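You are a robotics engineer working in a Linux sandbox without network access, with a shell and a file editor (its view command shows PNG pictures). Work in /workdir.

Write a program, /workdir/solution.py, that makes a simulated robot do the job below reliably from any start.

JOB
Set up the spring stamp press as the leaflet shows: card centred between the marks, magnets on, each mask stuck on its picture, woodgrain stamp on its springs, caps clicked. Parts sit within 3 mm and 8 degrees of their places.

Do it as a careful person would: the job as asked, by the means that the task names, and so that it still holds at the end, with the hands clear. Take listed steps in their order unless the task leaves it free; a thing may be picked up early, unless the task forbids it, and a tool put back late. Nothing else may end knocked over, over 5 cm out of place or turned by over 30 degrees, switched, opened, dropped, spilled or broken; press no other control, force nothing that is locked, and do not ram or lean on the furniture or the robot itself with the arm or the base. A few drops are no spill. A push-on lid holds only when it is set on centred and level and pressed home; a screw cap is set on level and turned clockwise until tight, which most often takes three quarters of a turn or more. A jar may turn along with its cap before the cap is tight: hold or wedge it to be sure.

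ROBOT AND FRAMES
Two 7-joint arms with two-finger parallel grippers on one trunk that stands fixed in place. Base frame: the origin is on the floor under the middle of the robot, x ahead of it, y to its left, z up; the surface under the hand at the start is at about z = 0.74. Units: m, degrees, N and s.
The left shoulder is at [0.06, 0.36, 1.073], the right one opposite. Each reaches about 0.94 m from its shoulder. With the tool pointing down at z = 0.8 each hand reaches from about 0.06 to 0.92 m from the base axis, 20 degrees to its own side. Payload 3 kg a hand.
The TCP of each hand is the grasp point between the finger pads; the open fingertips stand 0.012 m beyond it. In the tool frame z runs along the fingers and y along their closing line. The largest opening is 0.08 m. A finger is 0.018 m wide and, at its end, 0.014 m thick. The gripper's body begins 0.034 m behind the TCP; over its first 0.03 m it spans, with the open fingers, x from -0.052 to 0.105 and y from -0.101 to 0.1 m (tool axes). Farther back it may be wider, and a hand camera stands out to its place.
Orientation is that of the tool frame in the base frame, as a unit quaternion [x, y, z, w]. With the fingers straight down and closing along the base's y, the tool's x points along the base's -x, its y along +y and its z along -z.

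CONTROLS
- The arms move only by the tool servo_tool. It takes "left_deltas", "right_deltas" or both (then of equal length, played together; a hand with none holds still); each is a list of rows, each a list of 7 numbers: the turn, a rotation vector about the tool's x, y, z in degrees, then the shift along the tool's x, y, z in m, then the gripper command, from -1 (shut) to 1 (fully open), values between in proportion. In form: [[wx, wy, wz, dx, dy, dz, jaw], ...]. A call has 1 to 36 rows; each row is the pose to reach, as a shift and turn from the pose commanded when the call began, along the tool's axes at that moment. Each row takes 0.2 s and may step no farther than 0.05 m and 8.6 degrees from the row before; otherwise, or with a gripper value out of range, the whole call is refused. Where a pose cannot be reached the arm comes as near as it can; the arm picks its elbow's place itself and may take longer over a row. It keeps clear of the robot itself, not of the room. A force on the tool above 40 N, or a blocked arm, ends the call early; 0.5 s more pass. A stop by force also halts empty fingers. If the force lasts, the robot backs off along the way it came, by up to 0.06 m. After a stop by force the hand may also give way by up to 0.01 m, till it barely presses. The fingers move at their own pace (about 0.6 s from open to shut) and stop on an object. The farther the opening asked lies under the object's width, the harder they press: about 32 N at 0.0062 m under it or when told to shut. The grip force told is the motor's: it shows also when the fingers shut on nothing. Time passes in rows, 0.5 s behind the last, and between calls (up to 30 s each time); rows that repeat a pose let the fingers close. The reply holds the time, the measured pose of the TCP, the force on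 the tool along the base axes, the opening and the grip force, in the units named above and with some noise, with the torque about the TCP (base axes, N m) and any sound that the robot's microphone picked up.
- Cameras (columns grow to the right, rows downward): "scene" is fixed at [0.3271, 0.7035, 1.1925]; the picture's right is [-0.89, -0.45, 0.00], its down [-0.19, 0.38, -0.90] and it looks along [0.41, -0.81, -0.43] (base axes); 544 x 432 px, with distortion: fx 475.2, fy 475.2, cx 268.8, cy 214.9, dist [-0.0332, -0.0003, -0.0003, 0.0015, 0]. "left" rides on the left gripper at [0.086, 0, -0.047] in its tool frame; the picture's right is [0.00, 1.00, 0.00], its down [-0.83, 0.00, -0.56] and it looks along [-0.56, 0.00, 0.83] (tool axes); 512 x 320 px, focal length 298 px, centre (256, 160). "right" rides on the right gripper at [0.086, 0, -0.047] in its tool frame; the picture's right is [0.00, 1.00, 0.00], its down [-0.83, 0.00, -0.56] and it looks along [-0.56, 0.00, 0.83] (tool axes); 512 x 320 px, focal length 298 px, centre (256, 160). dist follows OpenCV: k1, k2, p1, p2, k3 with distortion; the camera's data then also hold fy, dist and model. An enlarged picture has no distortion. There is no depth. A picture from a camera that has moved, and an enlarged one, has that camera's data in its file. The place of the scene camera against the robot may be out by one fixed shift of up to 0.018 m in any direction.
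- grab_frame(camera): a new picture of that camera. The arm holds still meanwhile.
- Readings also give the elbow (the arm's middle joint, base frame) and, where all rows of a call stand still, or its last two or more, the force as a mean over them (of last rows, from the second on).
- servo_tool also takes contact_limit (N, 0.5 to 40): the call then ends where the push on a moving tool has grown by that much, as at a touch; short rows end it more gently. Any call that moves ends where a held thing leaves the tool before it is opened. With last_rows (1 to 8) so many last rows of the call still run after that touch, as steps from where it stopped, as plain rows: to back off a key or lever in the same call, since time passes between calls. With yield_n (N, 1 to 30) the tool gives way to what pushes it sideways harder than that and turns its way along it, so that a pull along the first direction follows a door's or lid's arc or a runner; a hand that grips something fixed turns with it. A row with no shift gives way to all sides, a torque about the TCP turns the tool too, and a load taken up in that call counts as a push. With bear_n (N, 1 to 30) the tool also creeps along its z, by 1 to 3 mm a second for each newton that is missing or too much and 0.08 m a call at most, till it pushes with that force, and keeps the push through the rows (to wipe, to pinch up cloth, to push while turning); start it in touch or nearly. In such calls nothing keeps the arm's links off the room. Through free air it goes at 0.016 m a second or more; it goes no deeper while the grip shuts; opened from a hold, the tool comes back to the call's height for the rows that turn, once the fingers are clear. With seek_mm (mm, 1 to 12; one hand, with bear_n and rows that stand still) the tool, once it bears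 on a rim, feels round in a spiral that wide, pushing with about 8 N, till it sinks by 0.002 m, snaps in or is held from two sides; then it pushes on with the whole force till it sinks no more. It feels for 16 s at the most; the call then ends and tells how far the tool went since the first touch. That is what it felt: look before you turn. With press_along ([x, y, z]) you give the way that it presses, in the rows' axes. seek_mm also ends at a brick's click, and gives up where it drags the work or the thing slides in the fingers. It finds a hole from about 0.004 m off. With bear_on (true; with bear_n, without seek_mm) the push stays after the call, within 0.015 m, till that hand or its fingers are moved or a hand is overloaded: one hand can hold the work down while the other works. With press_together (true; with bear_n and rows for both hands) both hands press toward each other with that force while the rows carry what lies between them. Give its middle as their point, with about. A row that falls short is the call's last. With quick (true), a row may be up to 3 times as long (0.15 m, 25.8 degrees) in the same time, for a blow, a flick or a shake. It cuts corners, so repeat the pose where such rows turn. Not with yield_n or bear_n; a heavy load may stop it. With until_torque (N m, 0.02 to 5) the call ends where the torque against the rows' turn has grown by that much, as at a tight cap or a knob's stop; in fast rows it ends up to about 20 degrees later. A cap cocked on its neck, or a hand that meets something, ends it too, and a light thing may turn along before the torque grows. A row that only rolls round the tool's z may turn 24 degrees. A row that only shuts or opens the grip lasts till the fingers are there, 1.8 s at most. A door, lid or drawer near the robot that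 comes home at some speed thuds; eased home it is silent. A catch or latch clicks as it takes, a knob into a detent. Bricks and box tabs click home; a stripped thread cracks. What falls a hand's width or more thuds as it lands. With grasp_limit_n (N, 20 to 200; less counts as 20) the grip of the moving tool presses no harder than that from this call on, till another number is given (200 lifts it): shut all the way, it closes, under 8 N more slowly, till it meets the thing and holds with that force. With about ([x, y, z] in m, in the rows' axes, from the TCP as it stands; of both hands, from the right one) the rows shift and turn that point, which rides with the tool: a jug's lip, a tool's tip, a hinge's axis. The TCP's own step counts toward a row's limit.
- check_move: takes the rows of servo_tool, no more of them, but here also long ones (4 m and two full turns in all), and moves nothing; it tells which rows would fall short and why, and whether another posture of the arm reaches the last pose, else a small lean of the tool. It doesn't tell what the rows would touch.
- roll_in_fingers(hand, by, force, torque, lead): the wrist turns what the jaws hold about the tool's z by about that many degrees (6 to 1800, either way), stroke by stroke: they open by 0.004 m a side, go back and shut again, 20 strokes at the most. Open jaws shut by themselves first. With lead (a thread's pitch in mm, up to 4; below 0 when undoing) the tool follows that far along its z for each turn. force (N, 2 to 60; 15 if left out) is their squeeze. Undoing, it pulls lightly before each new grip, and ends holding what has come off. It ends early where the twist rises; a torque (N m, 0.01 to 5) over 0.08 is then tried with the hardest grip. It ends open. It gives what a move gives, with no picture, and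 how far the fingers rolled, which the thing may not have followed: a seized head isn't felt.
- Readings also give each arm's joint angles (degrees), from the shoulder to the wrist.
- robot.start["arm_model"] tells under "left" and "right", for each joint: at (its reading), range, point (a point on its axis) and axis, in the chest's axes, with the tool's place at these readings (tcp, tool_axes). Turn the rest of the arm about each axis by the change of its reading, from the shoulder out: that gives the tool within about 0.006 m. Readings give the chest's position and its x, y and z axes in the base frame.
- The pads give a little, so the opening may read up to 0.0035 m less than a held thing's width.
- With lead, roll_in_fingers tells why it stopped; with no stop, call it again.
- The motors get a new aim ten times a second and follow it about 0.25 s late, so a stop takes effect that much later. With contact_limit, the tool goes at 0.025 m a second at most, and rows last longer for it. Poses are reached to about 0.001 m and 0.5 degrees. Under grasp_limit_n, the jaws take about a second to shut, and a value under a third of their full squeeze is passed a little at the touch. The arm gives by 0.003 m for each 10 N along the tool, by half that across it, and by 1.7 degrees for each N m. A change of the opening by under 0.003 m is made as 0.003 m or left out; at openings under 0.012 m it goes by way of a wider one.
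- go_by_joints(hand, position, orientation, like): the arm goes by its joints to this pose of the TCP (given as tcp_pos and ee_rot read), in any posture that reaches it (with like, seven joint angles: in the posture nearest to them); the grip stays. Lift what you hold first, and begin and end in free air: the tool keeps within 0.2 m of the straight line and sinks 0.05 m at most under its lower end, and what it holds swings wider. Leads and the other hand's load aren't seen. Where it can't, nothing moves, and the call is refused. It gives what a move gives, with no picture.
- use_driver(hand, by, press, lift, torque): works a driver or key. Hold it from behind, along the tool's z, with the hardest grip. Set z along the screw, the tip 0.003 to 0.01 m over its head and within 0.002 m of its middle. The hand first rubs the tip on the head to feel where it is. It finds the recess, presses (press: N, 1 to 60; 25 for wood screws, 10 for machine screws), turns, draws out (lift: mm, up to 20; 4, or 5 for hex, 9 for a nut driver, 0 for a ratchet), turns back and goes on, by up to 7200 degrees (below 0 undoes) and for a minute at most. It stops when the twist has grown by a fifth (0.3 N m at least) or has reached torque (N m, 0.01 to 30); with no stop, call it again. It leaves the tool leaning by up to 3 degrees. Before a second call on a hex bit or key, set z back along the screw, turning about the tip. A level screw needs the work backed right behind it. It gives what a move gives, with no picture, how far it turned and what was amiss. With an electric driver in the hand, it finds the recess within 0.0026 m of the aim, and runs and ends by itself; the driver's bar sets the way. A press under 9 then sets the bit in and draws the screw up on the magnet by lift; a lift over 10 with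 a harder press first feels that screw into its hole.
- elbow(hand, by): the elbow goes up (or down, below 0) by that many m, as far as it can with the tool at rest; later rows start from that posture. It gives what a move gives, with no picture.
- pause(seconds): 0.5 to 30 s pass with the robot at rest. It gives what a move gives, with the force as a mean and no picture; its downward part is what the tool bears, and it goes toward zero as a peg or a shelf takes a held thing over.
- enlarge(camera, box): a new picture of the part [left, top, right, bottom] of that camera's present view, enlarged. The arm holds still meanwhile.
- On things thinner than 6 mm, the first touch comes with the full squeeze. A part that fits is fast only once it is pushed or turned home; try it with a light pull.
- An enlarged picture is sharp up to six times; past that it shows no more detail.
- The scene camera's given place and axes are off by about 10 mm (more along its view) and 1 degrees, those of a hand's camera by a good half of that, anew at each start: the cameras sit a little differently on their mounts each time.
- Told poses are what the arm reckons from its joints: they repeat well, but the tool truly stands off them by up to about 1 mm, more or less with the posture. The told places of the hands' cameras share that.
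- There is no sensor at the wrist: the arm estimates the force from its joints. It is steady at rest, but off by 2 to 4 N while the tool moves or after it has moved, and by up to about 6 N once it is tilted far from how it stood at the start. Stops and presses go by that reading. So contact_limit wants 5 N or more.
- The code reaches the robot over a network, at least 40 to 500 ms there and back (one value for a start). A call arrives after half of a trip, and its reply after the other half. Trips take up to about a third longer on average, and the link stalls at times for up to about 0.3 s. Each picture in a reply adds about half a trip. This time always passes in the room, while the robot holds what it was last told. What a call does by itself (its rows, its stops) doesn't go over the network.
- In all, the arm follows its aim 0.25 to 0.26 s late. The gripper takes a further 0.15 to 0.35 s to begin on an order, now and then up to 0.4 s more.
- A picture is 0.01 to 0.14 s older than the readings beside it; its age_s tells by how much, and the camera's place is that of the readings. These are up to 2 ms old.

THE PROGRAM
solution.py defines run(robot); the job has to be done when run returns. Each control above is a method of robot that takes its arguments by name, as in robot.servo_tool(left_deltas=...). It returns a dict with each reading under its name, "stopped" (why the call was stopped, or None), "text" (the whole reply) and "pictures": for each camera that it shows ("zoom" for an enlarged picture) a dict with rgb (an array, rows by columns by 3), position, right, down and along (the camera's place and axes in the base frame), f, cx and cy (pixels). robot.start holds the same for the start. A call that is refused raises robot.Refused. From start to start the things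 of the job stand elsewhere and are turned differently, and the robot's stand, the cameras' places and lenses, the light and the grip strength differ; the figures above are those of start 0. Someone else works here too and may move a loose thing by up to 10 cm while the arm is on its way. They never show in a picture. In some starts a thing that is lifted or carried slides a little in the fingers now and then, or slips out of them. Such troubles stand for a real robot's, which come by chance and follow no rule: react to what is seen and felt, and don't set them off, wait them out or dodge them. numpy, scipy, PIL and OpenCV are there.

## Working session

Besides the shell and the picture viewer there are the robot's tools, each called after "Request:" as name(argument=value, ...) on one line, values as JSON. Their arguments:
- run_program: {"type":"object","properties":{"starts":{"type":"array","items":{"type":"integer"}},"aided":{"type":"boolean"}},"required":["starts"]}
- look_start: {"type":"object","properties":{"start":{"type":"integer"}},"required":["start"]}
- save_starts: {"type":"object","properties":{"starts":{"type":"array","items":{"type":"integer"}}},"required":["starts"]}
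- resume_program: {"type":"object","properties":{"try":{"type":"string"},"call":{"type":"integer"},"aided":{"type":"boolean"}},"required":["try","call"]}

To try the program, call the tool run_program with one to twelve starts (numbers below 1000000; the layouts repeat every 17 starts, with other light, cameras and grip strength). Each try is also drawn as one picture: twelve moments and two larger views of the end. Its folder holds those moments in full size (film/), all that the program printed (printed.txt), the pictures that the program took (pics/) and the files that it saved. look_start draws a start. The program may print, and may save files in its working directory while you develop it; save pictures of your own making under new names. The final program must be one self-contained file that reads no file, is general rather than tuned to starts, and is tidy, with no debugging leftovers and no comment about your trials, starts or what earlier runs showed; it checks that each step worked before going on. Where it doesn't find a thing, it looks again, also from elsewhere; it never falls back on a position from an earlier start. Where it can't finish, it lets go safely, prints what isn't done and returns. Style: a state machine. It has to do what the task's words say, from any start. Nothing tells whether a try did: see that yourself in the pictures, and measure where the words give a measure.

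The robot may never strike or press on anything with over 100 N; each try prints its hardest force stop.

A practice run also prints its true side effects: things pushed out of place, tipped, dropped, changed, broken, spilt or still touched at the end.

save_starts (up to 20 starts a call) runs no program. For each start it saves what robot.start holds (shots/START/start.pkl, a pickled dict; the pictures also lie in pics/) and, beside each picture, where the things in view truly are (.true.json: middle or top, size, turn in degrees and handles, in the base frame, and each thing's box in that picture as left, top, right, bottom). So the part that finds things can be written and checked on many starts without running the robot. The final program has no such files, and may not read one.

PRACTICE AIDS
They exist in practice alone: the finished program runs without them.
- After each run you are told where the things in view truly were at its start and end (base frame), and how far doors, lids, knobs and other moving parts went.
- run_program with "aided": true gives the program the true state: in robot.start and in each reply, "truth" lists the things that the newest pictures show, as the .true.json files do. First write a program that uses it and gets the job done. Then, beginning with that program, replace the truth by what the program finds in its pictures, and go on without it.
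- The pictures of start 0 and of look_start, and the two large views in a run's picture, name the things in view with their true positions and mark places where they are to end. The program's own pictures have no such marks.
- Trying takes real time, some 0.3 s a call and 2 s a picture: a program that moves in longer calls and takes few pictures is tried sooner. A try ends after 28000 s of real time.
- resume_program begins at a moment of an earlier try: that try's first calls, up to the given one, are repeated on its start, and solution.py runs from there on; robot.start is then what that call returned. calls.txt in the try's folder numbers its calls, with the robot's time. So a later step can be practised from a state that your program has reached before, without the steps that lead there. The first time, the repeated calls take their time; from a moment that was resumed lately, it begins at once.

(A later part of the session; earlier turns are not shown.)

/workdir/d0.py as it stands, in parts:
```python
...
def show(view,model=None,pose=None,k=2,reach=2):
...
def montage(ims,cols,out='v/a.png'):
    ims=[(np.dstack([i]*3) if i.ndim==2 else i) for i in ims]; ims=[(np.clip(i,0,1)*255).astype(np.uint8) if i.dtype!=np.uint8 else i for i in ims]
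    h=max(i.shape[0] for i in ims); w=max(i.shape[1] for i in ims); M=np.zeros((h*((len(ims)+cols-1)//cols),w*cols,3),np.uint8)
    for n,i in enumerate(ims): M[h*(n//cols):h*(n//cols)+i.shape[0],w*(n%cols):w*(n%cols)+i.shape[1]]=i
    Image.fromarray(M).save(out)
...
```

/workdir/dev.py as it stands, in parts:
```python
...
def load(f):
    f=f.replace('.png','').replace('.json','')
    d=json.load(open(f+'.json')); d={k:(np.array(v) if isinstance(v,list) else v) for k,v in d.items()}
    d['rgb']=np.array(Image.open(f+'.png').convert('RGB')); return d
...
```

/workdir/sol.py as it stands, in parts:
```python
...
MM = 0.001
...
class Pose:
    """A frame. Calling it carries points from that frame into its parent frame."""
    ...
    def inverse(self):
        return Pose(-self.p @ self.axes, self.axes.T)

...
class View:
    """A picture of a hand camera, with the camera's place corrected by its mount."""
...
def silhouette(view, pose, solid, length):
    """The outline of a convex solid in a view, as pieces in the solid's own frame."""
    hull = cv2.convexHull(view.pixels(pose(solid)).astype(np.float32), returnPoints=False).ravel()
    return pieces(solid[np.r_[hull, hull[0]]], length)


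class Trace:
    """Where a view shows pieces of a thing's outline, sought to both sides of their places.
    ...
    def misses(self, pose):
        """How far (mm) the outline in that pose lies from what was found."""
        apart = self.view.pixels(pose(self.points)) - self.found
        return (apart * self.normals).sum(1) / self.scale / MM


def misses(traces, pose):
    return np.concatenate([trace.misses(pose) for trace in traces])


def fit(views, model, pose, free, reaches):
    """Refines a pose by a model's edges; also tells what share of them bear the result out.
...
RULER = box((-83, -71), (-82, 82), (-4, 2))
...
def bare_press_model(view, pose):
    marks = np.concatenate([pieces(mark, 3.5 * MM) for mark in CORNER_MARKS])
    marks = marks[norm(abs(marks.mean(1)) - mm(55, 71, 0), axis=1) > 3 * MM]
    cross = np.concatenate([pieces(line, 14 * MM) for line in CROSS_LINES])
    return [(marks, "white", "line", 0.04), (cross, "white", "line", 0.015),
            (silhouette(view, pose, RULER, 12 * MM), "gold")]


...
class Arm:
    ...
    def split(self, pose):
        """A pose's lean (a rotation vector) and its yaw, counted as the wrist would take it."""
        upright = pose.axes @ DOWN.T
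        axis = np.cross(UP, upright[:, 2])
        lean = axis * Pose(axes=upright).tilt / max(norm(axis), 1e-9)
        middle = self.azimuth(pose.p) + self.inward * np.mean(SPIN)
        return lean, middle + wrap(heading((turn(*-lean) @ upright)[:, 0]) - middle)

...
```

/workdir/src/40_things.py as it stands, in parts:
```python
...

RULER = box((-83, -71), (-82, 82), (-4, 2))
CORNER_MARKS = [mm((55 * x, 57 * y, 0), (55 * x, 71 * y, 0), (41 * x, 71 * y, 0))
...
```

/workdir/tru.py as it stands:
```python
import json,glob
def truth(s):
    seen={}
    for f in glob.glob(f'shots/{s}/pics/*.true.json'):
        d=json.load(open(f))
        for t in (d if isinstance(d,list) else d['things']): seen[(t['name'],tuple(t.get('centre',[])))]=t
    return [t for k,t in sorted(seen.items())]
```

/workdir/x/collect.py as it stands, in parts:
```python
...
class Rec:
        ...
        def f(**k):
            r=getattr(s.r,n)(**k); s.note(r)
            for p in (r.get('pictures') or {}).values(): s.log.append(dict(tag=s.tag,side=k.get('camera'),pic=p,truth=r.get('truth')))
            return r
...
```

```bash
cd /workdir; cat >> d0.py <<'E'
def data(run):
    D=pickle.load(open(run+'/data.pkl','rb'))
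    for h in ('left','right'):
        D[h]={k:Pose(*v) for k,v in D[h].items()}
    return D
def views(D,tag,side=None):
    return [View(e['pic'],D[e['side']]['mount']) for e in D['log'] if e['tag'].startswith(tag) and side in (None,e['side'])]
def runs(): return sorted(set(f[:-9] for f in glob.glob('runs/*/data.pkl')),key=lambda r:int(r.split('start')[1]))
E
cat > t2.py <<'E'
from d0 import *
for r in runs():
  D=data(r)
  for h in ('left','right'):
    V=views(D,'cal',h); P=D[h]['press']
    marks=lambda v,p:bare_press_model(v,p)[:2]
    PP=[fit([v],marks,P,'xyzXYZ',(2,2))[0] for v in V]
    print(r,h,[np.round((P.inverse()*fit([v],marks,P,'xyZ',(2,2))[0]).p[:2]*1e3,1).tolist() for v in V])
    print('   ',[[round(float(np.median(abs(Trace(v,p,2*MM,*part).misses(p)))),2) for part in bare_press_model(v,p)] for v,p in zip(V,PP)])
    def res(x):
        out=[]
        for v,p in zip(V,PP):
            t=Trace(v,p,2*MM,silhouette(v,p,RULER,12*MM),'gold'); q=t.points*1e3
            q=np.c_[np.interp(q[:,0],[-83,-71],x[:2]),np.interp(q[:,1],[-82,82],x[2:4]),np.interp(q[:,2],[-4,2],x[4:])]; t.points=q/1e3; out.append(t.misses(p))
        return np.concatenate(out)
    rr=least_squares(res,[-83,-71,-82,82,-4,2],loss='soft_l1',f_scale=.3,diff_step=1e-3); print('   ruler',rr.x,np.median(abs(rr.fun)))
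D=data(runs()[1])
montage([show(v,k=1) for v in views(D,'survey')+views(D,'card')+views(D,'masks')+views(D,'parts')+views(D,'bar')[:3]],3)
E
python3 t2.py
```

```text
runs/009_start4 left [[-0.1, 0.2], [-0.6, 0.0], [-0.2, -0.0], [-0.1, -0.3], [0.4, -0.3], [-0.3, 0.2]]
    [[0.05, 0.05, 1.0], [0.04, 0.04, 0.86], [0.03, 0.05, 0.09], [0.04, 0.06, 0.6], [0.05, 0.05, 0.52], [0.06, 0.07, 1.1]]
   ruler [-82.5349 -70.8382 -81.8822  81.7279  -2.9866   4.5436] 0.18513388416971444
runs/009_start4 right [[-0.3, -0.0], [0.2, 0.1], [-0.1, 0.0], [0.1, -0.4], [-0.9, 0.3], [0.1, 0.1]]
    [[0.06, 0.07, 0.75], [0.05, 0.07, 0.55], [0.06, 0.03, 0.86], [0.04, 0.04, 1.27], [0.07, 0.04, 1.54], [0.04, 0.04, 1.3]]
   ruler [-82.7909 -70.525  -82.0796  81.7582   0.5329   4.0934] 0.12058318955228531
runs/009_start8 left [[-0.0, 0.2], [-0.4, -0.1], [-0.2, 0.2], [-0.1, -0.7], [0.5, -0.1], [-0.4, 0.1]]
    [[0.06, 0.04, 1.24], [0.04, 0.06, 1.12], [0.03, 0.07, 0.18], [0.04, 0.05, 0.58], [0.04, 0.07, 0.96], [0.04, 0.07, 1.4]]
   ruler [-82.7174 -70.3649 -82.2306  81.7016  -1.2616   4.3498] 0.12166998176571471
runs/009_start8 right [[-0.2, -0.2], [0.0, -0.1], [0.2, -0.0], [0.1, -0.2], [-0.3, 0.3], [0.3, 0.2]]
    [[0.05, 0.08, 0.62], [0.05, 0.06, 0.6], [0.06, 0.06, 0.99], [0.04, 0.05, 1.37], [0.05, 0.04, 1.52], [0.03, 0.08, 1.28]]
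   ruler [-82.7161 -70.3354 -81.9056  82.0151  -3.7892   4.1018] 0.062040148002408
```

View /workdir/v/a.png

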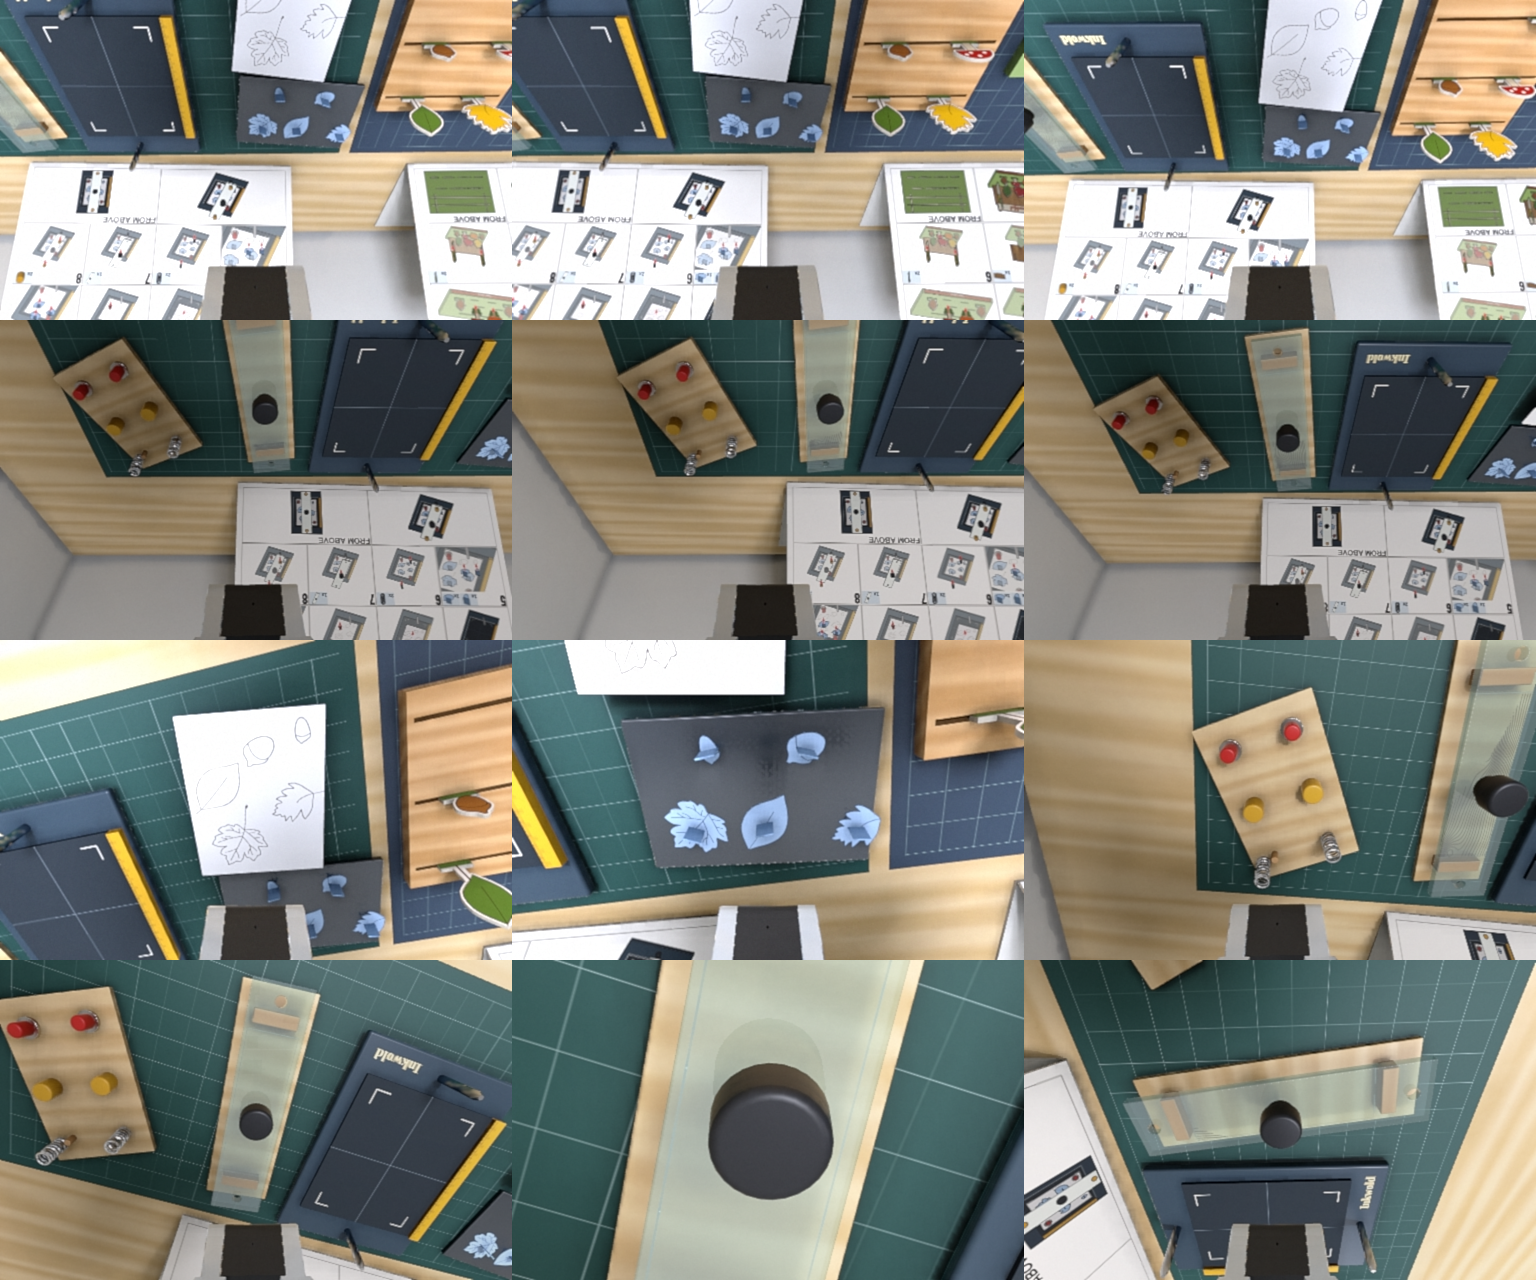

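```bash
cd /workdir; sed -i 's/RULER = box((-83, -71), (-82, 82), (-4, 2))/RULER = box((-82.6, -70.4), (-82, 82), (-4, 4.2))/' src/40_things.py; ./build x/collect.py
```

```text
(no output)
```

Request:
run_program(starts=[0,1,2,6,7,9,10,12,13,14,15], aided=true)

```text
start 0: the program ran to its end; ended at 90 s after 73 calls; force stops 0; side effects: none; picture: runs/010_start0/film.png
truly, at the start (base frame, m): spring stamp press middle [0.661, 0.039, 0.773], turned -93.0 degrees; stamped card panel middle [0.648, 0.239, 0.764], turned -120.0 degrees; blue maple mask middle [0.852, 0.18, 0.755], turned -123.0 degrees; blue birch mask middle [0.841, 0.291, 0.756], turned -57.0 degrees; blue beech mask middle [0.842, 0.243, 0.756], turned -72.0 degrees; blue large acorn mask middle [0.786, 0.263, 0.756], turned -97.0 degrees; blue small acorn mask middle [0.793, 0.204, 0.756], turned -72.0 degrees; woodgrain stamp bar middle [0.739, -0.128, 0.776], turned -84.0 degrees; coil spring middle [0.726, -0.242, 0.764], turned -68.0 degrees; red knob magnet middle [0.624, -0.283, 0.758], turned -68.0 degrees; coil spring middle [0.746, -0.293, 0.764], turned -68.0 degrees; red knob magnet middle [0.644, -0.333, 0.758], turned -68.0 degrees; yellow post cap middle [0.675, -0.262, 0.757], turned -68.0 degrees; yellow post cap middle [0.695, -0.313, 0.757], turned -68.0 degrees; acorn cut-out middle [0.705, 0.392, 0.769], turned -90.0 degrees; green beech leaf cut-out middle [0.775, 0.392, 0.787], turned -90.0 degrees
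truly, at the end (base frame, m): spring stamp press middle [0.661, 0.039, 0.773], turned -93.0 degrees; stamped card panel middle [0.648, 0.239, 0.764], turned -120.0 degrees; blue maple mask middle [0.852, 0.18, 0.755], turned -123.0 degrees; blue birch mask middle [0.841, 0.291, 0.756], turned -57.0 degrees; blue beech mask middle [0.842, 0.243, 0.756], turned -72.0 degrees; blue large acorn mask middle [0.786, 0.263, 0.756], turned -97.0 degrees; blue small acorn mask middle [0.793, 0.204, 0.756], turned -72.0 degrees; woodgrain stamp bar middle [0.739, -0.128, 0.776], turned -84.0 degrees; coil spring middle [0.726, -0.242, 0.764], turned -68.0 degrees; red knob magnet middle [0.624, -0.283, 0.758], turned -68.0 degrees; coil spring middle [0.746, -0.293, 0.764], turned -68.0 degrees; red knob magnet middle [0.644, -0.333, 0.758], turned -68.0 degrees; yellow post cap middle [0.675, -0.262, 0.757], turned -68.0 degrees; yellow post cap middle [0.695, -0.313, 0.757], turned -68.0 degrees; acorn cut-out middle [0.635, 0.468, 0.769], turned -90.0 degrees; toadstool cut-out middle [0.705, 0.468, 0.771], turned -90.0 degrees
left first (670.7 43.2 753.5 | -92.8 t0.5)
   (660.0 49.3 752.9 | -92.8 t0.4) [29.3, 31.4, 2.8, 97.9, -2.0, 51.0, 75.8] -75
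   (669.0 40.7 749.8 | -92.6 t0.6) [-5.4, 32.5, 24.0, 103.3, 15.0, 52.8, -21.7] 6
   (668.5 43.5 751.2 | -93.0 t0.7) [19.1, 49.5, 13.4, 63.7, -9.3, 87.5, 4.5] 0
   (670.3 42.7 754.3 | -92.7 t0.5) [12.1, 18.8, 14.3, 128.3, -11.2, 19.0, 7.9] 0
   (669.9 43.5 756.0 | -93.0 t0.6) [35.7, 30.6, 4.0, 102.0, -32.1, 57.5, 31.8] -6
   (665.5 30.1 752.6 | -92.8 t0.5) [2.9, 35.2, 23.6, 95.3, -17.0, 53.2, -74.5] 85
left mount [-5.1138 -2.352  -6.3596] [ 0.3399 -0.5807  0.1656] (660.2 39.2 755.9 | -93.3 t0.0) 0.11437366921766881
right first (659.4 44.8 744.9 | -92.9 t0.2)
   (665.3 40.7 745.4 | -92.8 t0.4) [34.7, 38.3, 4.3, 87.6, -3.3, 54.5, 76.1] -74
   (662.6 40.5 744.4 | -93.0 t0.4) [41.0, 36.7, 5.2, 93.1, -32.7, 59.6, 30.5] -6
   (657.7 43.1 745.0 | -92.9 t0.3) [26.3, 51.0, 12.9, 62.7, -9.5, 82.6, 4.5] 0
   (662.4 45.6 746.5 | -92.9 t0.3) [20.7, 24.3, 12.8, 120.9, -13.0, 20.7, 9.4] 0
   (658.1 47.6 748.6 | -92.7 t0.3) [0.1, 40.1, 27.5, 94.0, 8.7, 54.9, -17.0] 6
   (654.6 39.4 745.9 | -92.9 t0.5) [7.4, 43.6, 29.1, 84.5, -23.4, 58.1, -71.9] 84
right mount [ -3.4135   1.9025 -10.0665] [-0.2393 -0.3013  0.3289] (660.1 38.7 755.4 | -93.3 t0.0) 0.11248151767233588
{'name': 'woodgrain stamp bar', 'centre': [0.739, -0.128, 0.776], 'size': [0.052, 0.228, 0.038], 'yaw': -84.0, 'tilt': 0, 'foot_top_z': [0.757, 0.795]}

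start 1: the program ran to its end; ended at 88 s after 73 calls; force stops 0; side effects: none; picture: runs/010_start1/film.png
truly, at the start (base frame, m): spring stamp press middle [0.607, -0.008, 0.773], turned -89.0 degrees; stamped card panel middle [0.517, 0.159, 0.764], turned -88.0 degrees; blue maple mask middle [0.722, 0.152, 0.756], turned -111.0 degrees; blue birch mask middle [0.727, 0.248, 0.756], turned -66.0 degrees; blue beech mask middle [0.72, 0.2, 0.756], turned -81.0 degrees; blue large acorn mask middle [0.668, 0.229, 0.756], turned -106.0 degrees; blue small acorn mask middle [0.666, 0.169, 0.756], turned -81.0 degrees; woodgrain stamp bar middle [0.669, -0.18, 0.776], turned -101.0 degrees; coil spring middle [0.702, -0.333, 0.764], turned -101.0 degrees; red knob magnet middle [0.6, -0.295, 0.758], turned 72.0 degrees; coil spring middle [0.692, -0.386, 0.764], turned -101.0 degrees; red knob magnet middle [0.584, -0.365, 0.758], turned -101.0 degrees; yellow post cap middle [0.648, -0.322, 0.757], turned -101.0 degrees; yellow post cap middle [0.638, -0.375, 0.757], turned -101.0 degrees; card rest middle [0.527, 0.159, 0.752], turned -88.0 degrees; stamp rest middle [0.669, -0.18, 0.75], turned -101.0 degrees
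truly, at the end (base frame, m): spring stamp press middle [0.607, -0.008, 0.773], turned -89.0 degrees; stamped card panel middle [0.517, 0.159, 0.764], turned -88.0 degrees; blue maple mask middle [0.722, 0.152, 0.756], turned -111.0 degrees; blue birch mask middle [0.727, 0.248, 0.756], turned -66.0 degrees; blue beech mask middle [0.72, 0.2, 0.756], turned -81.0 degrees; blue large acorn mask middle [0.668, 0.229, 0.756], turned -106.0 degrees; blue small acorn mask middle [0.666, 0.169, 0.756], turned -81.0 degrees; woodgrain stamp bar middle [0.669, -0.18, 0.776], turned -101.0 degrees; coil spring middle [0.702, -0.333, 0.764], turned -101.0 degrees; red knob magnet middle [0.6, -0.295, 0.758], turned 72.0 degrees; coil spring middle [0.692, -0.386, 0.764], turned -101.0 degrees; red knob magnet middle [0.584, -0.365, 0.758], turned -101.0 degrees; yellow post cap middle [0.648, -0.322, 0.757], turned -101.0 degrees; yellow post cap middle [0.638, -0.375, 0.757], turned -101.0 degrees; toadstool cut-out middle [0.605, 0.418, 0.771], turned -90.0 degrees; acorn cut-out middle [0.605, 0.342, 0.769], turned -90.0 degrees
left first (600.0 -1.5 757.8 | -89.0 t0.7)
   (599.7 -11.6 759.2 | -89.1 t0.7) [35.3, 24.9, 3.4, 108.1, -2.2, 46.8, 76.3] -75
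   (600.9 -1.9 758.2 | -89.2 t0.7) [1.3, 26.0, 22.0, 112.0, 19.3, 51.1, -25.5] 7
   (601.8 -3.4 762.2 | -89.3 t0.9) [23.9, 40.3, 13.4, 79.3, -7.8, 81.5, 4.9] 0
   (599.7 -2.7 756.6 | -89.0 t0.7) [18.8, 13.2, 13.9, 136.5, -9.6, 16.0, 6.8] 0
   (599.9 -4.2 759.5 | -88.8 t1.0) [40.7, 24.7, 5.6, 111.0, -33.2, 55.2, 34.5] -7
   (610.6 -1.4 759.1 | -89.0 t0.9) [7.9, 28.4, 23.2, 105.2, -14.4, 49.4, -76.0] 85
left mount [1.2992 2.3387 6.9698] [-0.5609 -0.5438 -0.5384] (606.4 -7.9 756.2 | -88.9 t0.0) 0.17433798718935364
right first (610.2 -14.2 744.0 | -89.4 t0.4)
   (604.7 -13.6 744.2 | -89.4 t0.6) [28.8, 26.3, 8.6, 108.4, -5.7, 45.7, 78.3] -75
   (613.0 -16.6 747.8 | -89.6 t0.2) [34.9, 26.0, 9.9, 111.1, -36.1, 54.5, 36.0] -6
   (607.1 -14.7 744.8 | -89.3 t0.5) [20.6, 41.6, 15.5, 79.6, -9.6, 80.3, 5.1] 0
   (613.3 -11.3 744.8 | -89.4 t0.4) [15.6, 15.2, 15.0, 136.1, -13.6, 14.5, 10.1] 0
   (607.7 -8.3 743.1 | -89.1 t0.7) [-8.0, 29.3, 30.2, 112.1, 13.6, 48.7, -22.0] 6
   (612.1 -6.4 744.5 | -89.5 t0.7) [-1.1, 31.7, 31.5, 105.3, -21.5, 48.8, -71.2] 85
right mount [ 3.7965  3.8995 -9.9729] [-0.4514  0.342  -0.2899] (607.2 -8.8 755.9 | -89.0 t0.0) 0.10230078146980022
{'name': 'woodgrain stamp bar', 'centre': [0.669, -0.18, 0.776], 'size': [0.052, 0.228, 0.038], 'yaw': -101.0, 'tilt': 0, 'foot_top_z': [0.757, 0.795]}

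start 2: the program ran to its end; ended at 113 s after 73 calls; force stops 0; side effects: none; picture: runs/010_start2/film.png
truly, at the start (base frame, m): spring stamp press middle [0.705, -0.005, 0.773], turned -92.0 degrees; stamped card panel middle [0.591, 0.162, 0.764], turned -98.0 degrees; blue maple mask middle [0.826, 0.15, 0.756], turned -106.0 degrees; blue birch mask middle [0.823, 0.246, 0.756], turned -61.0 degrees; blue beech mask middle [0.821, 0.198, 0.756], turned -76.0 degrees; blue large acorn mask middle [0.767, 0.222, 0.756], turned -101.0 degrees; blue small acorn mask middle [0.769, 0.162, 0.756], turned -76.0 degrees; woodgrain stamp bar middle [0.548, -0.281, 0.759], turned 4.0 degrees; coil spring middle [0.817, -0.294, 0.764], turned -82.0 degrees; red knob magnet middle [0.708, -0.31, 0.758], turned -82.0 degrees; coil spring middle [0.837, -0.35, 0.764], turned 156.0 degrees; red knob magnet middle [0.716, -0.364, 0.758], turned -82.0 degrees; yellow post cap middle [0.744, -0.304, 0.757], turned -159.0 degrees; yellow post cap middle [0.771, -0.355, 0.757], turned -82.0 degrees; peg board middle [0.767, -0.329, 0.75], turned -82.0 degrees; stamp rest middle [0.71, -0.18, 0.75], turned -90.0 degrees
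truly, at the end (base frame, m): spring stamp press middle [0.705, -0.005, 0.773], turned -92.0 degrees; stamped card panel middle [0.591, 0.162, 0.764], turned -98.0 degrees; blue maple mask middle [0.826, 0.15, 0.756], turned -106.0 degrees; blue birch mask middle [0.823, 0.246, 0.756], turned -61.0 degrees; blue beech mask middle [0.821, 0.198, 0.756], turned -76.0 degrees; blue large acorn mask middle [0.767, 0.222, 0.756], turned -101.0 degrees; blue small acorn mask middle [0.769, 0.162, 0.756], turned -76.0 degrees; woodgrain stamp bar middle [0.548, -0.281, 0.759], turned 4.0 degrees; coil spring middle [0.817, -0.294, 0.764], turned -82.0 degrees; red knob magnet middle [0.708, -0.31, 0.758], turned -82.0 degrees; coil spring middle [0.837, -0.35, 0.764], turned 156.0 degrees; red knob magnet middle [0.716, -0.364, 0.758], turned -82.0 degrees; yellow post cap middle [0.744, -0.304, 0.757], turned -159.0 degrees; yellow post cap middle [0.771, -0.355, 0.757], turned -82.0 degrees; acorn cut-out middle [0.635, 0.418, 0.769], turned -90.0 degrees; toadstool cut-out middle [0.705, 0.418, 0.771], turned -90.0 degrees
left first (712.0 -10.4 759.0 | -91.5 t1.0)
   (710.3 -2.3 757.7 | -91.5 t0.7) [30.5, 42.2, 4.2, 78.8, -3.3, 59.3, 76.1] -74
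   (711.4 -9.7 758.1 | -91.1 t1.0) [-2.0, 43.3, 26.6, 85.8, 7.9, 59.3, -15.5] 6
   (710.3 -9.8 757.0 | -91.5 t0.9) [19.6, 48.6, 15.7, 66.3, -11.7, 76.7, 5.3] 0
   (710.6 -8.9 759.6 | -91.5 t0.9) [14.2, 26.6, 15.3, 114.9, -15.4, 25.2, 10.9] 0
   (709.9 -9.6 756.8 | -91.8 t0.8) [36.7, 40.1, 5.1, 85.0, -31.2, 63.9, 27.2] -5
   (702.5 -12.4 758.0 | -91.5 t1.0) [7.6, 47.5, 25.7, 74.1, -20.8, 63.2, -74.3] 84
left mount [ 0.1323 -2.0684 -3.3904] [0.7861 0.0413 0.3083] (705.2 -6.2 757.5 | -91.8 t0.0) 0.20065505563826666
right first (704.5 -12.0 759.2 | -91.8 t0.6)
   (699.0 -6.6 758.6 | -91.8 t0.6) [29.9, 38.6, 3.2, 84.8, -2.4, 56.7, 75.3] -74
   (702.5 -9.8 759.9 | -91.6 t0.6) [36.2, 37.1, 4.3, 90.2, -31.2, 62.0, 28.7] -6
   (704.2 -11.0 759.6 | -91.7 t0.8) [21.8, 52.5, 11.7, 57.7, -8.7, 85.4, 3.7] 0
   (702.8 -11.6 757.4 | -91.9 t0.7) [16.1, 23.7, 12.0, 119.1, -11.3, 23.2, 8.0] 0
   (703.6 -12.5 756.6 | -91.9 t0.6) [-3.1, 39.6, 25.1, 91.3, 10.6, 57.5, -17.3] 6
   (709.8 -8.1 758.8 | -91.8 t0.6) [3.9, 43.6, 27.0, 81.2, -21.1, 60.1, -73.2] 84
right mount [2.4    2.9874 4.8891] [0.4186 0.4408 0.2335] (704.5 -5.9 755.2 | -91.7 t0.0) 0.08079460301572991
{'name': 'woodgrain stamp bar', 'centre': [0.548, -0.281, 0.759], 'size': [0.052, 0.228, 0.038], 'yaw': 4.0, 'tilt': 0, 'foot_top_z': [0.74, 0.778]}

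start 6: the program ran to its end; ended at 99 s after 73 calls; force stops 0; side effects: none; picture: runs/010_start6/film.png
truly, at the start (base frame, m): spring stamp press middle [0.566, -0.064, 0.773], turned -84.0 degrees; stamped card panel middle [0.522, 0.169, 0.764], turned -94.0 degrees; blue maple mask middle [0.706, 0.092, 0.756], turned -117.0 degrees; blue birch mask middle [0.722, 0.187, 0.756], turned -72.0 degrees; blue beech mask middle [0.71, 0.14, 0.756], turned -87.0 degrees; blue large acorn mask middle [0.661, 0.174, 0.756], turned -112.0 degrees; blue small acorn mask middle [0.657, 0.1, 0.755], turned 130.0 degrees; woodgrain stamp bar middle [0.448, -0.3, 0.762], turned 7.0 degrees; coil spring middle [0.629, -0.338, 0.764], turned 71.0 degrees; red knob magnet middle [0.506, -0.327, 0.758], turned -89.0 degrees; coil spring middle [0.617, -0.378, 0.764], turned -89.0 degrees; red knob magnet middle [0.507, -0.381, 0.758], turned -89.0 degrees; yellow post cap middle [0.561, -0.325, 0.757], turned -89.0 degrees; yellow post cap middle [0.578, -0.38, 0.757], turned 168.0 degrees; stamp rest middle [0.574, -0.227, 0.75], turned -89.0 degrees; green beech leaf cut-out middle [0.675, 0.292, 0.787], turned -90.0 degrees
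truly, at the end (base frame, m): spring stamp press middle [0.566, -0.064, 0.773], turned -84.0 degrees; stamped card panel middle [0.522, 0.169, 0.764], turned -94.0 degrees; blue maple mask middle [0.706, 0.092, 0.756], turned -117.0 degrees; blue birch mask middle [0.722, 0.187, 0.756], turned -72.0 degrees; blue beech mask middle [0.71, 0.14, 0.756], turned -87.0 degrees; blue large acorn mask middle [0.661, 0.174, 0.756], turned -112.0 degrees; blue small acorn mask middle [0.657, 0.1, 0.755], turned 130.0 degrees; woodgrain stamp bar middle [0.448, -0.3, 0.762], turned 7.0 degrees; coil spring middle [0.629, -0.338, 0.764], turned 71.0 degrees; red knob magnet middle [0.506, -0.327, 0.758], turned -89.0 degrees; coil spring middle [0.617, -0.378, 0.764], turned -89.0 degrees; red knob magnet middle [0.507, -0.381, 0.758], turned -89.0 degrees; yellow post cap middle [0.561, -0.325, 0.757], turned -89.0 degrees; yellow post cap middle [0.578, -0.38, 0.757], turned 168.0 degrees; acorn cut-out middle [0.535, 0.368, 0.769], turned -90.0 degrees; toadstool cut-out middle [0.605, 0.368, 0.771], turned -90.0 degrees
left first (566.3 -67.2 746.0 | -83.6 t0.2)
   (568.0 -64.5 745.8 | -83.7 t0.3) [38.3, 28.2, 7.0, 104.8, -4.7, 47.5, 77.4] -75
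   (563.5 -69.6 747.8 | -83.7 t0.4) [2.1, 30.3, 28.6, 109.7, 13.7, 49.2, -22.0] 7
   (562.8 -64.7 746.3 | -83.6 t0.3) [28.0, 44.8, 17.6, 74.3, -11.5, 82.9, 6.2] 0
   (567.9 -68.5 746.8 | -83.7 t0.4) [20.9, 16.8, 17.6, 133.6, -15.3, 15.7, 11.3] 0
   (568.1 -63.6 746.5 | -83.5 t0.2) [44.5, 27.7, 8.3, 108.0, -35.1, 55.7, 34.8] -6
   (562.2 -65.2 745.9 | -83.6 t0.2) [11.1, 32.5, 27.4, 102.3, -18.8, 49.7, -73.1] 85
left mount [ 2.0869  2.5555 -9.116 ] [-0.2239 -0.0672  0.3763] (565.2 -64.1 755.6 | -84.0 t0.0) 0.15107788903622232
right first (557.5 -61.9 761.6 | -84.3 t0.8)
   (564.1 -56.2 760.5 | -84.2 t0.7) [22.8, 14.6, 13.5, 123.8, -5.0, 42.1, 78.9] -75
   (555.9 -61.0 758.1 | -84.0 t0.8) [28.8, 14.8, 15.9, 125.7, -36.8, 52.4, 39.7] -8
   (559.0 -61.5 763.1 | -84.5 t0.6) [15.2, 27.6, 17.9, 100.3, -7.7, 73.6, 5.1] 0
   (555.8 -63.7 758.9 | -84.2 t0.7) [11.0, 3.4, 19.2, 149.8, -4.8, 12.0, 3.7] 0
   (558.7 -66.1 762.8 | -84.4 t0.5) [-2.4, 15.0, 20.5, 126.6, 25.8, 48.1, -32.1] 7
   (562.7 -72.5 761.1 | -84.3 t0.5) [2.8, 17.0, 23.3, 121.5, -9.7, 43.4, -78.8] 86
right mount [-3.8217  3.6484  9.1501] [ 0.4806 -0.371  -0.3406] (565.4 -64.3 754.2 | -84.2 t0.0) 0.09805869989667956
{'name': 'woodgrain stamp bar', 'centre': [0.448, -0.3, 0.762], 'size': [0.052, 0.228, 0.038], 'yaw': 7.0, 'tilt': 9, 'foot_top_z': [0.74, 0.785]}

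start 7: the program ran to its end; ended at 114 s after 73 calls; force stops 0; side effects: none; picture: runs/010_start7/film.png
truly, at the start (base frame, m): spring stamp press middle [0.662, 0.02, 0.773], turned -93.0 degrees; stamped card panel middle [0.535, 0.229, 0.764], turned -69.0 degrees; blue maple mask middle [0.776, 0.177, 0.756], turned -128.0 degrees; blue birch mask middle [0.809, 0.268, 0.756], turned -83.0 degrees; blue beech mask middle [0.789, 0.224, 0.756], turned -98.0 degrees; blue large acorn mask middle [0.748, 0.266, 0.756], turned -123.0 degrees; blue small acorn mask middle [0.728, 0.21, 0.756], turned -98.0 degrees; woodgrain stamp bar middle [0.688, -0.141, 0.776], turned -93.0 degrees; coil spring middle [0.681, -0.237, 0.764], turned -78.0 degrees; red knob magnet middle [0.573, -0.26, 0.758], turned -78.0 degrees; coil spring middle [0.692, -0.29, 0.764], turned -78.0 degrees; red knob magnet middle [0.585, -0.313, 0.758], turned -78.0 degrees; yellow post cap middle [0.627, -0.248, 0.757], turned -78.0 degrees; yellow post cap middle [0.628, -0.32, 0.757], turned 13.0 degrees; green beech leaf cut-out middle [0.725, 0.392, 0.787], turned -90.0 degrees; acorn cut-out middle [0.655, 0.392, 0.769], turned -90.0 degrees
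truly, at the end (base frame, m): spring stamp press middle [0.662, 0.02, 0.773], turned -93.0 degrees; stamped card panel middle [0.535, 0.229, 0.764], turned -69.0 degrees; blue maple mask middle [0.776, 0.177, 0.756], turned -128.0 degrees; blue birch mask middle [0.809, 0.268, 0.756], turned -83.0 degrees; blue beech mask middle [0.789, 0.224, 0.756], turned -98.0 degrees; blue large acorn mask middle [0.748, 0.266, 0.756], turned -123.0 degrees; blue small acorn mask middle [0.728, 0.21, 0.756], turned -98.0 degrees; woodgrain stamp bar middle [0.688, -0.141, 0.776], turned -93.0 degrees; coil spring middle [0.681, -0.237, 0.764], turned -78.0 degrees; red knob magnet middle [0.573, -0.26, 0.758], turned -78.0 degrees; coil spring middle [0.692, -0.29, 0.764], turned -78.0 degrees; red knob magnet middle [0.585, -0.313, 0.758], turned -78.0 degrees; yellow post cap middle [0.627, -0.248, 0.757], turned -78.0 degrees; yellow post cap middle [0.628, -0.32, 0.757], turned 13.0 degrees; acorn cut-out middle [0.585, 0.468, 0.769], turned -90.0 degrees; toadstool cut-out middle [0.655, 0.468, 0.771], turned -90.0 degrees
left first (659.7 22.3 760.0 | -92.7 t0.4)
   (659.3 19.3 760.4 | -92.7 t0.3) [30.8, 30.9, 3.4, 97.8, -2.1, 51.5, 75.8] -75
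   (661.3 23.5 759.0 | -92.7 t0.2) [-3.4, 31.8, 23.9, 103.4, 15.3, 53.1, -21.6] 6
   (661.9 21.6 761.4 | -92.6 t0.4) [21.0, 49.3, 13.6, 63.4, -9.4, 88.4, 4.5] 0
   (659.3 23.0 759.4 | -92.7 t0.4) [13.9, 17.9, 14.5, 128.4, -11.3, 19.8, 7.8] 0
   (659.5 20.6 760.2 | -92.5 t0.2) [36.7, 29.8, 5.0, 102.3, -32.5, 57.9, 31.5] -6
   (663.8 21.7 760.2 | -92.7 t0.4) [4.4, 34.8, 24.1, 94.8, -16.9, 54.1, -74.5] 85
left mount [-1.7342 -1.9483  5.1493] [-0.337   0.109   0.0827] (661.9 20.0 755.8 | -92.7 t0.0) 0.10813968318048199
right first (662.1 17.4 770.3 | -93.1 t0.5)
   (657.4 20.2 770.0 | -93.1 t0.4) [33.1, 33.6, 4.1, 91.4, -3.0, 55.0, 76.0] -74
   (658.0 22.8 769.6 | -92.9 t0.5) [38.4, 32.5, 6.1, 96.0, -31.6, 61.3, 29.5] -6
   (665.2 20.3 770.3 | -93.1 t0.6) [26.5, 56.6, 11.6, 48.4, -9.1, 95.5, 3.0] 0
   (658.2 15.9 768.8 | -93.1 t0.4) [18.5, 19.4, 13.1, 123.9, -10.2, 22.3, 7.3] 0
   (664.6 12.9 767.9 | -93.2 t0.2) [0.0, 34.7, 24.4, 97.0, 12.8, 56.8, -18.5] 6
   (665.1 20.4 770.6 | -93.1 t0.3) [6.1, 38.5, 27.1, 87.9, -19.6, 58.1, -73.7] 85
right mount [ 1.8273 -4.565  12.7664] [0.3589 0.2999 0.0531] (661.3 21.4 756.1 | -93.0 t0.0) 0.10281761213840787
{'name': 'woodgrain stamp bar', 'centre': [0.688, -0.141, 0.776], 'size': [0.052, 0.228, 0.038], 'yaw': -93.0, 'tilt': 0, 'foot_top_z': [0.757, 0.795]}

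start 9: the program ran to its end; ended at 81 s after 71 calls; force stops 0; side effects: none; picture: runs/010_start9/film.png
truly, at the start (base frame, m): spring stamp press middle [0.716, -0.116, 0.773], turned -89.0 degrees; blue maple mask middle [0.83, 0.058, 0.756], turned -114.0 degrees; blue birch mask middle [0.846, 0.166, 0.755], turned 11.0 degrees; blue beech mask middle [0.831, 0.106, 0.756], turned -84.0 degrees; blue large acorn mask middle [0.781, 0.138, 0.756], turned -109.0 degrees; blue small acorn mask middle [0.775, 0.078, 0.756], turned -84.0 degrees; woodgrain stamp bar middle [0.841, -0.337, 0.76], turned -19.0 degrees; coil spring middle [0.712, -0.4, 0.764], turned -102.0 degrees; red knob magnet middle [0.605, -0.363, 0.758], turned 27.0 degrees; coil spring middle [0.7, -0.453, 0.764], turned -102.0 degrees; red knob magnet middle [0.593, -0.43, 0.758], turned -102.0 degrees; yellow post cap middle [0.644, -0.371, 0.757], turned -95.0 degrees; yellow post cap middle [0.647, -0.442, 0.757], turned -102.0 degrees; red maple leaf cut-out middle [0.615, 0.715, 0.784], turned -90.0 degrees; peg board middle [0.652, -0.415, 0.75], turned -102.0 degrees; stamp rest middle [0.71, -0.28, 0.75], turned -90.0 degrees
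truly, at the end (base frame, m): spring stamp press middle [0.716, -0.116, 0.773], turned -89.0 degrees; blue maple mask middle [0.83, 0.058, 0.756], turned -114.0 degrees; blue birch mask middle [0.846, 0.166, 0.755], turned 11.0 degrees; blue beech mask middle [0.831, 0.106, 0.756], turned -84.0 degrees; blue large acorn mask middle [0.781, 0.138, 0.756], turned -109.0 degrees; blue small acorn mask middle [0.775, 0.078, 0.756], turned -84.0 degrees; woodgrain stamp bar middle [0.841, -0.337, 0.76], turned -19.0 degrees; coil spring middle [0.712, -0.4, 0.764], turned -102.0 degrees; red knob magnet middle [0.605, -0.363, 0.758], turned 27.0 degrees; coil spring middle [0.7, -0.453, 0.764], turned -102.0 degrees; red knob magnet middle [0.593, -0.43, 0.758], turned -102.0 degrees; yellow post cap middle [0.644, -0.371, 0.757], turned -95.0 degrees; yellow post cap middle [0.647, -0.442, 0.757], turned -102.0 degrees; peg board middle [0.652, -0.415, 0.75], turned -102.0 degrees; green slotted plinth middle [0.68, 0.5, 0.747], turned -90.0 degrees; toadstool cut-out middle [0.705, 0.318, 0.771], turned -90.0 degrees
left first (719.7 -118.3 744.4 | -88.6 t0.5)
   (718.4 -114.5 745.8 | -88.6 t0.5) [31.8, 64.2, 18.1, 43.4, -16.7, 74.3, 78.9] -74
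   (715.8 -122.6 747.0 | -88.8 t0.7) [1.9, 63.0, 41.6, 61.3, -12.5, 68.5, -5.4] 5
   (717.7 -118.5 745.8 | -88.5 t0.5) [22.5, 62.7, 29.2, 48.0, -26.2, 79.5, 8.8] 0
   (720.1 -120.8 747.0 | -88.7 t0.7) [7.9, 41.8, 31.5, 97.5, -34.7, 34.4, 20.8] 0
   (720.4 -115.7 747.0 | -88.4 t0.3) [35.6, 57.5, 19.5, 59.2, -42.6, 75.7, 26.4] -5
cannot look [ 0.7197 -0.1183  0.7444] (80, np.float64(0.0), np.float64(0.0))
left mount [  0.7977   0.5985 -10.4023] [-0.3951 -0.1293  0.7347] (715.1 -116.6 755.9 | -89.2 t0.0) 0.1065273189091741
right first (726.1 -110.8 750.9 | -89.7 t0.5)
   (723.1 -122.4 750.2 | -89.6 t0.7) [24.1, 35.2, 0.8, 91.8, -0.4, 53.0, 74.3] -74
   (726.0 -112.7 750.6 | -89.4 t0.7) [30.5, 34.2, 1.7, 96.3, -30.6, 58.8, 29.6] -6
   (722.9 -111.5 747.3 | -89.8 t0.5) [16.0, 57.3, 8.9, 49.7, -6.7, 93.3, 2.3] 0
   (726.2 -110.5 752.9 | -89.7 t0.5) [10.6, 21.6, 9.3, 123.9, -8.6, 19.8, 6.4] 0
   (724.4 -108.4 751.2 | -89.8 t0.1) [-10.2, 36.0, 22.9, 97.6, 13.4, 54.4, -20.1] 6
   (713.6 -105.2 750.4 | -89.7 t0.3) [-3.7, 40.2, 24.9, 87.7, -19.0, 56.6, -73.9] 84
right mount [-1.1914 -3.7517 -9.8769] [ 0.3998  0.0976 -0.4434] (716.0 -115.0 755.4 | -89.3 t0.0) 0.10175477724327436
{'name': 'woodgrain stamp bar', 'centre': [0.841, -0.337, 0.76], 'size': [0.052, 0.228, 0.038], 'yaw': -19.0, 'tilt': 3, 'foot_top_z': [0.74, 0.781]}

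start 10: the program ran to its end; ended at 87 s after 73 calls; force stops 0; side effects: none; picture: runs/010_start10/film.png
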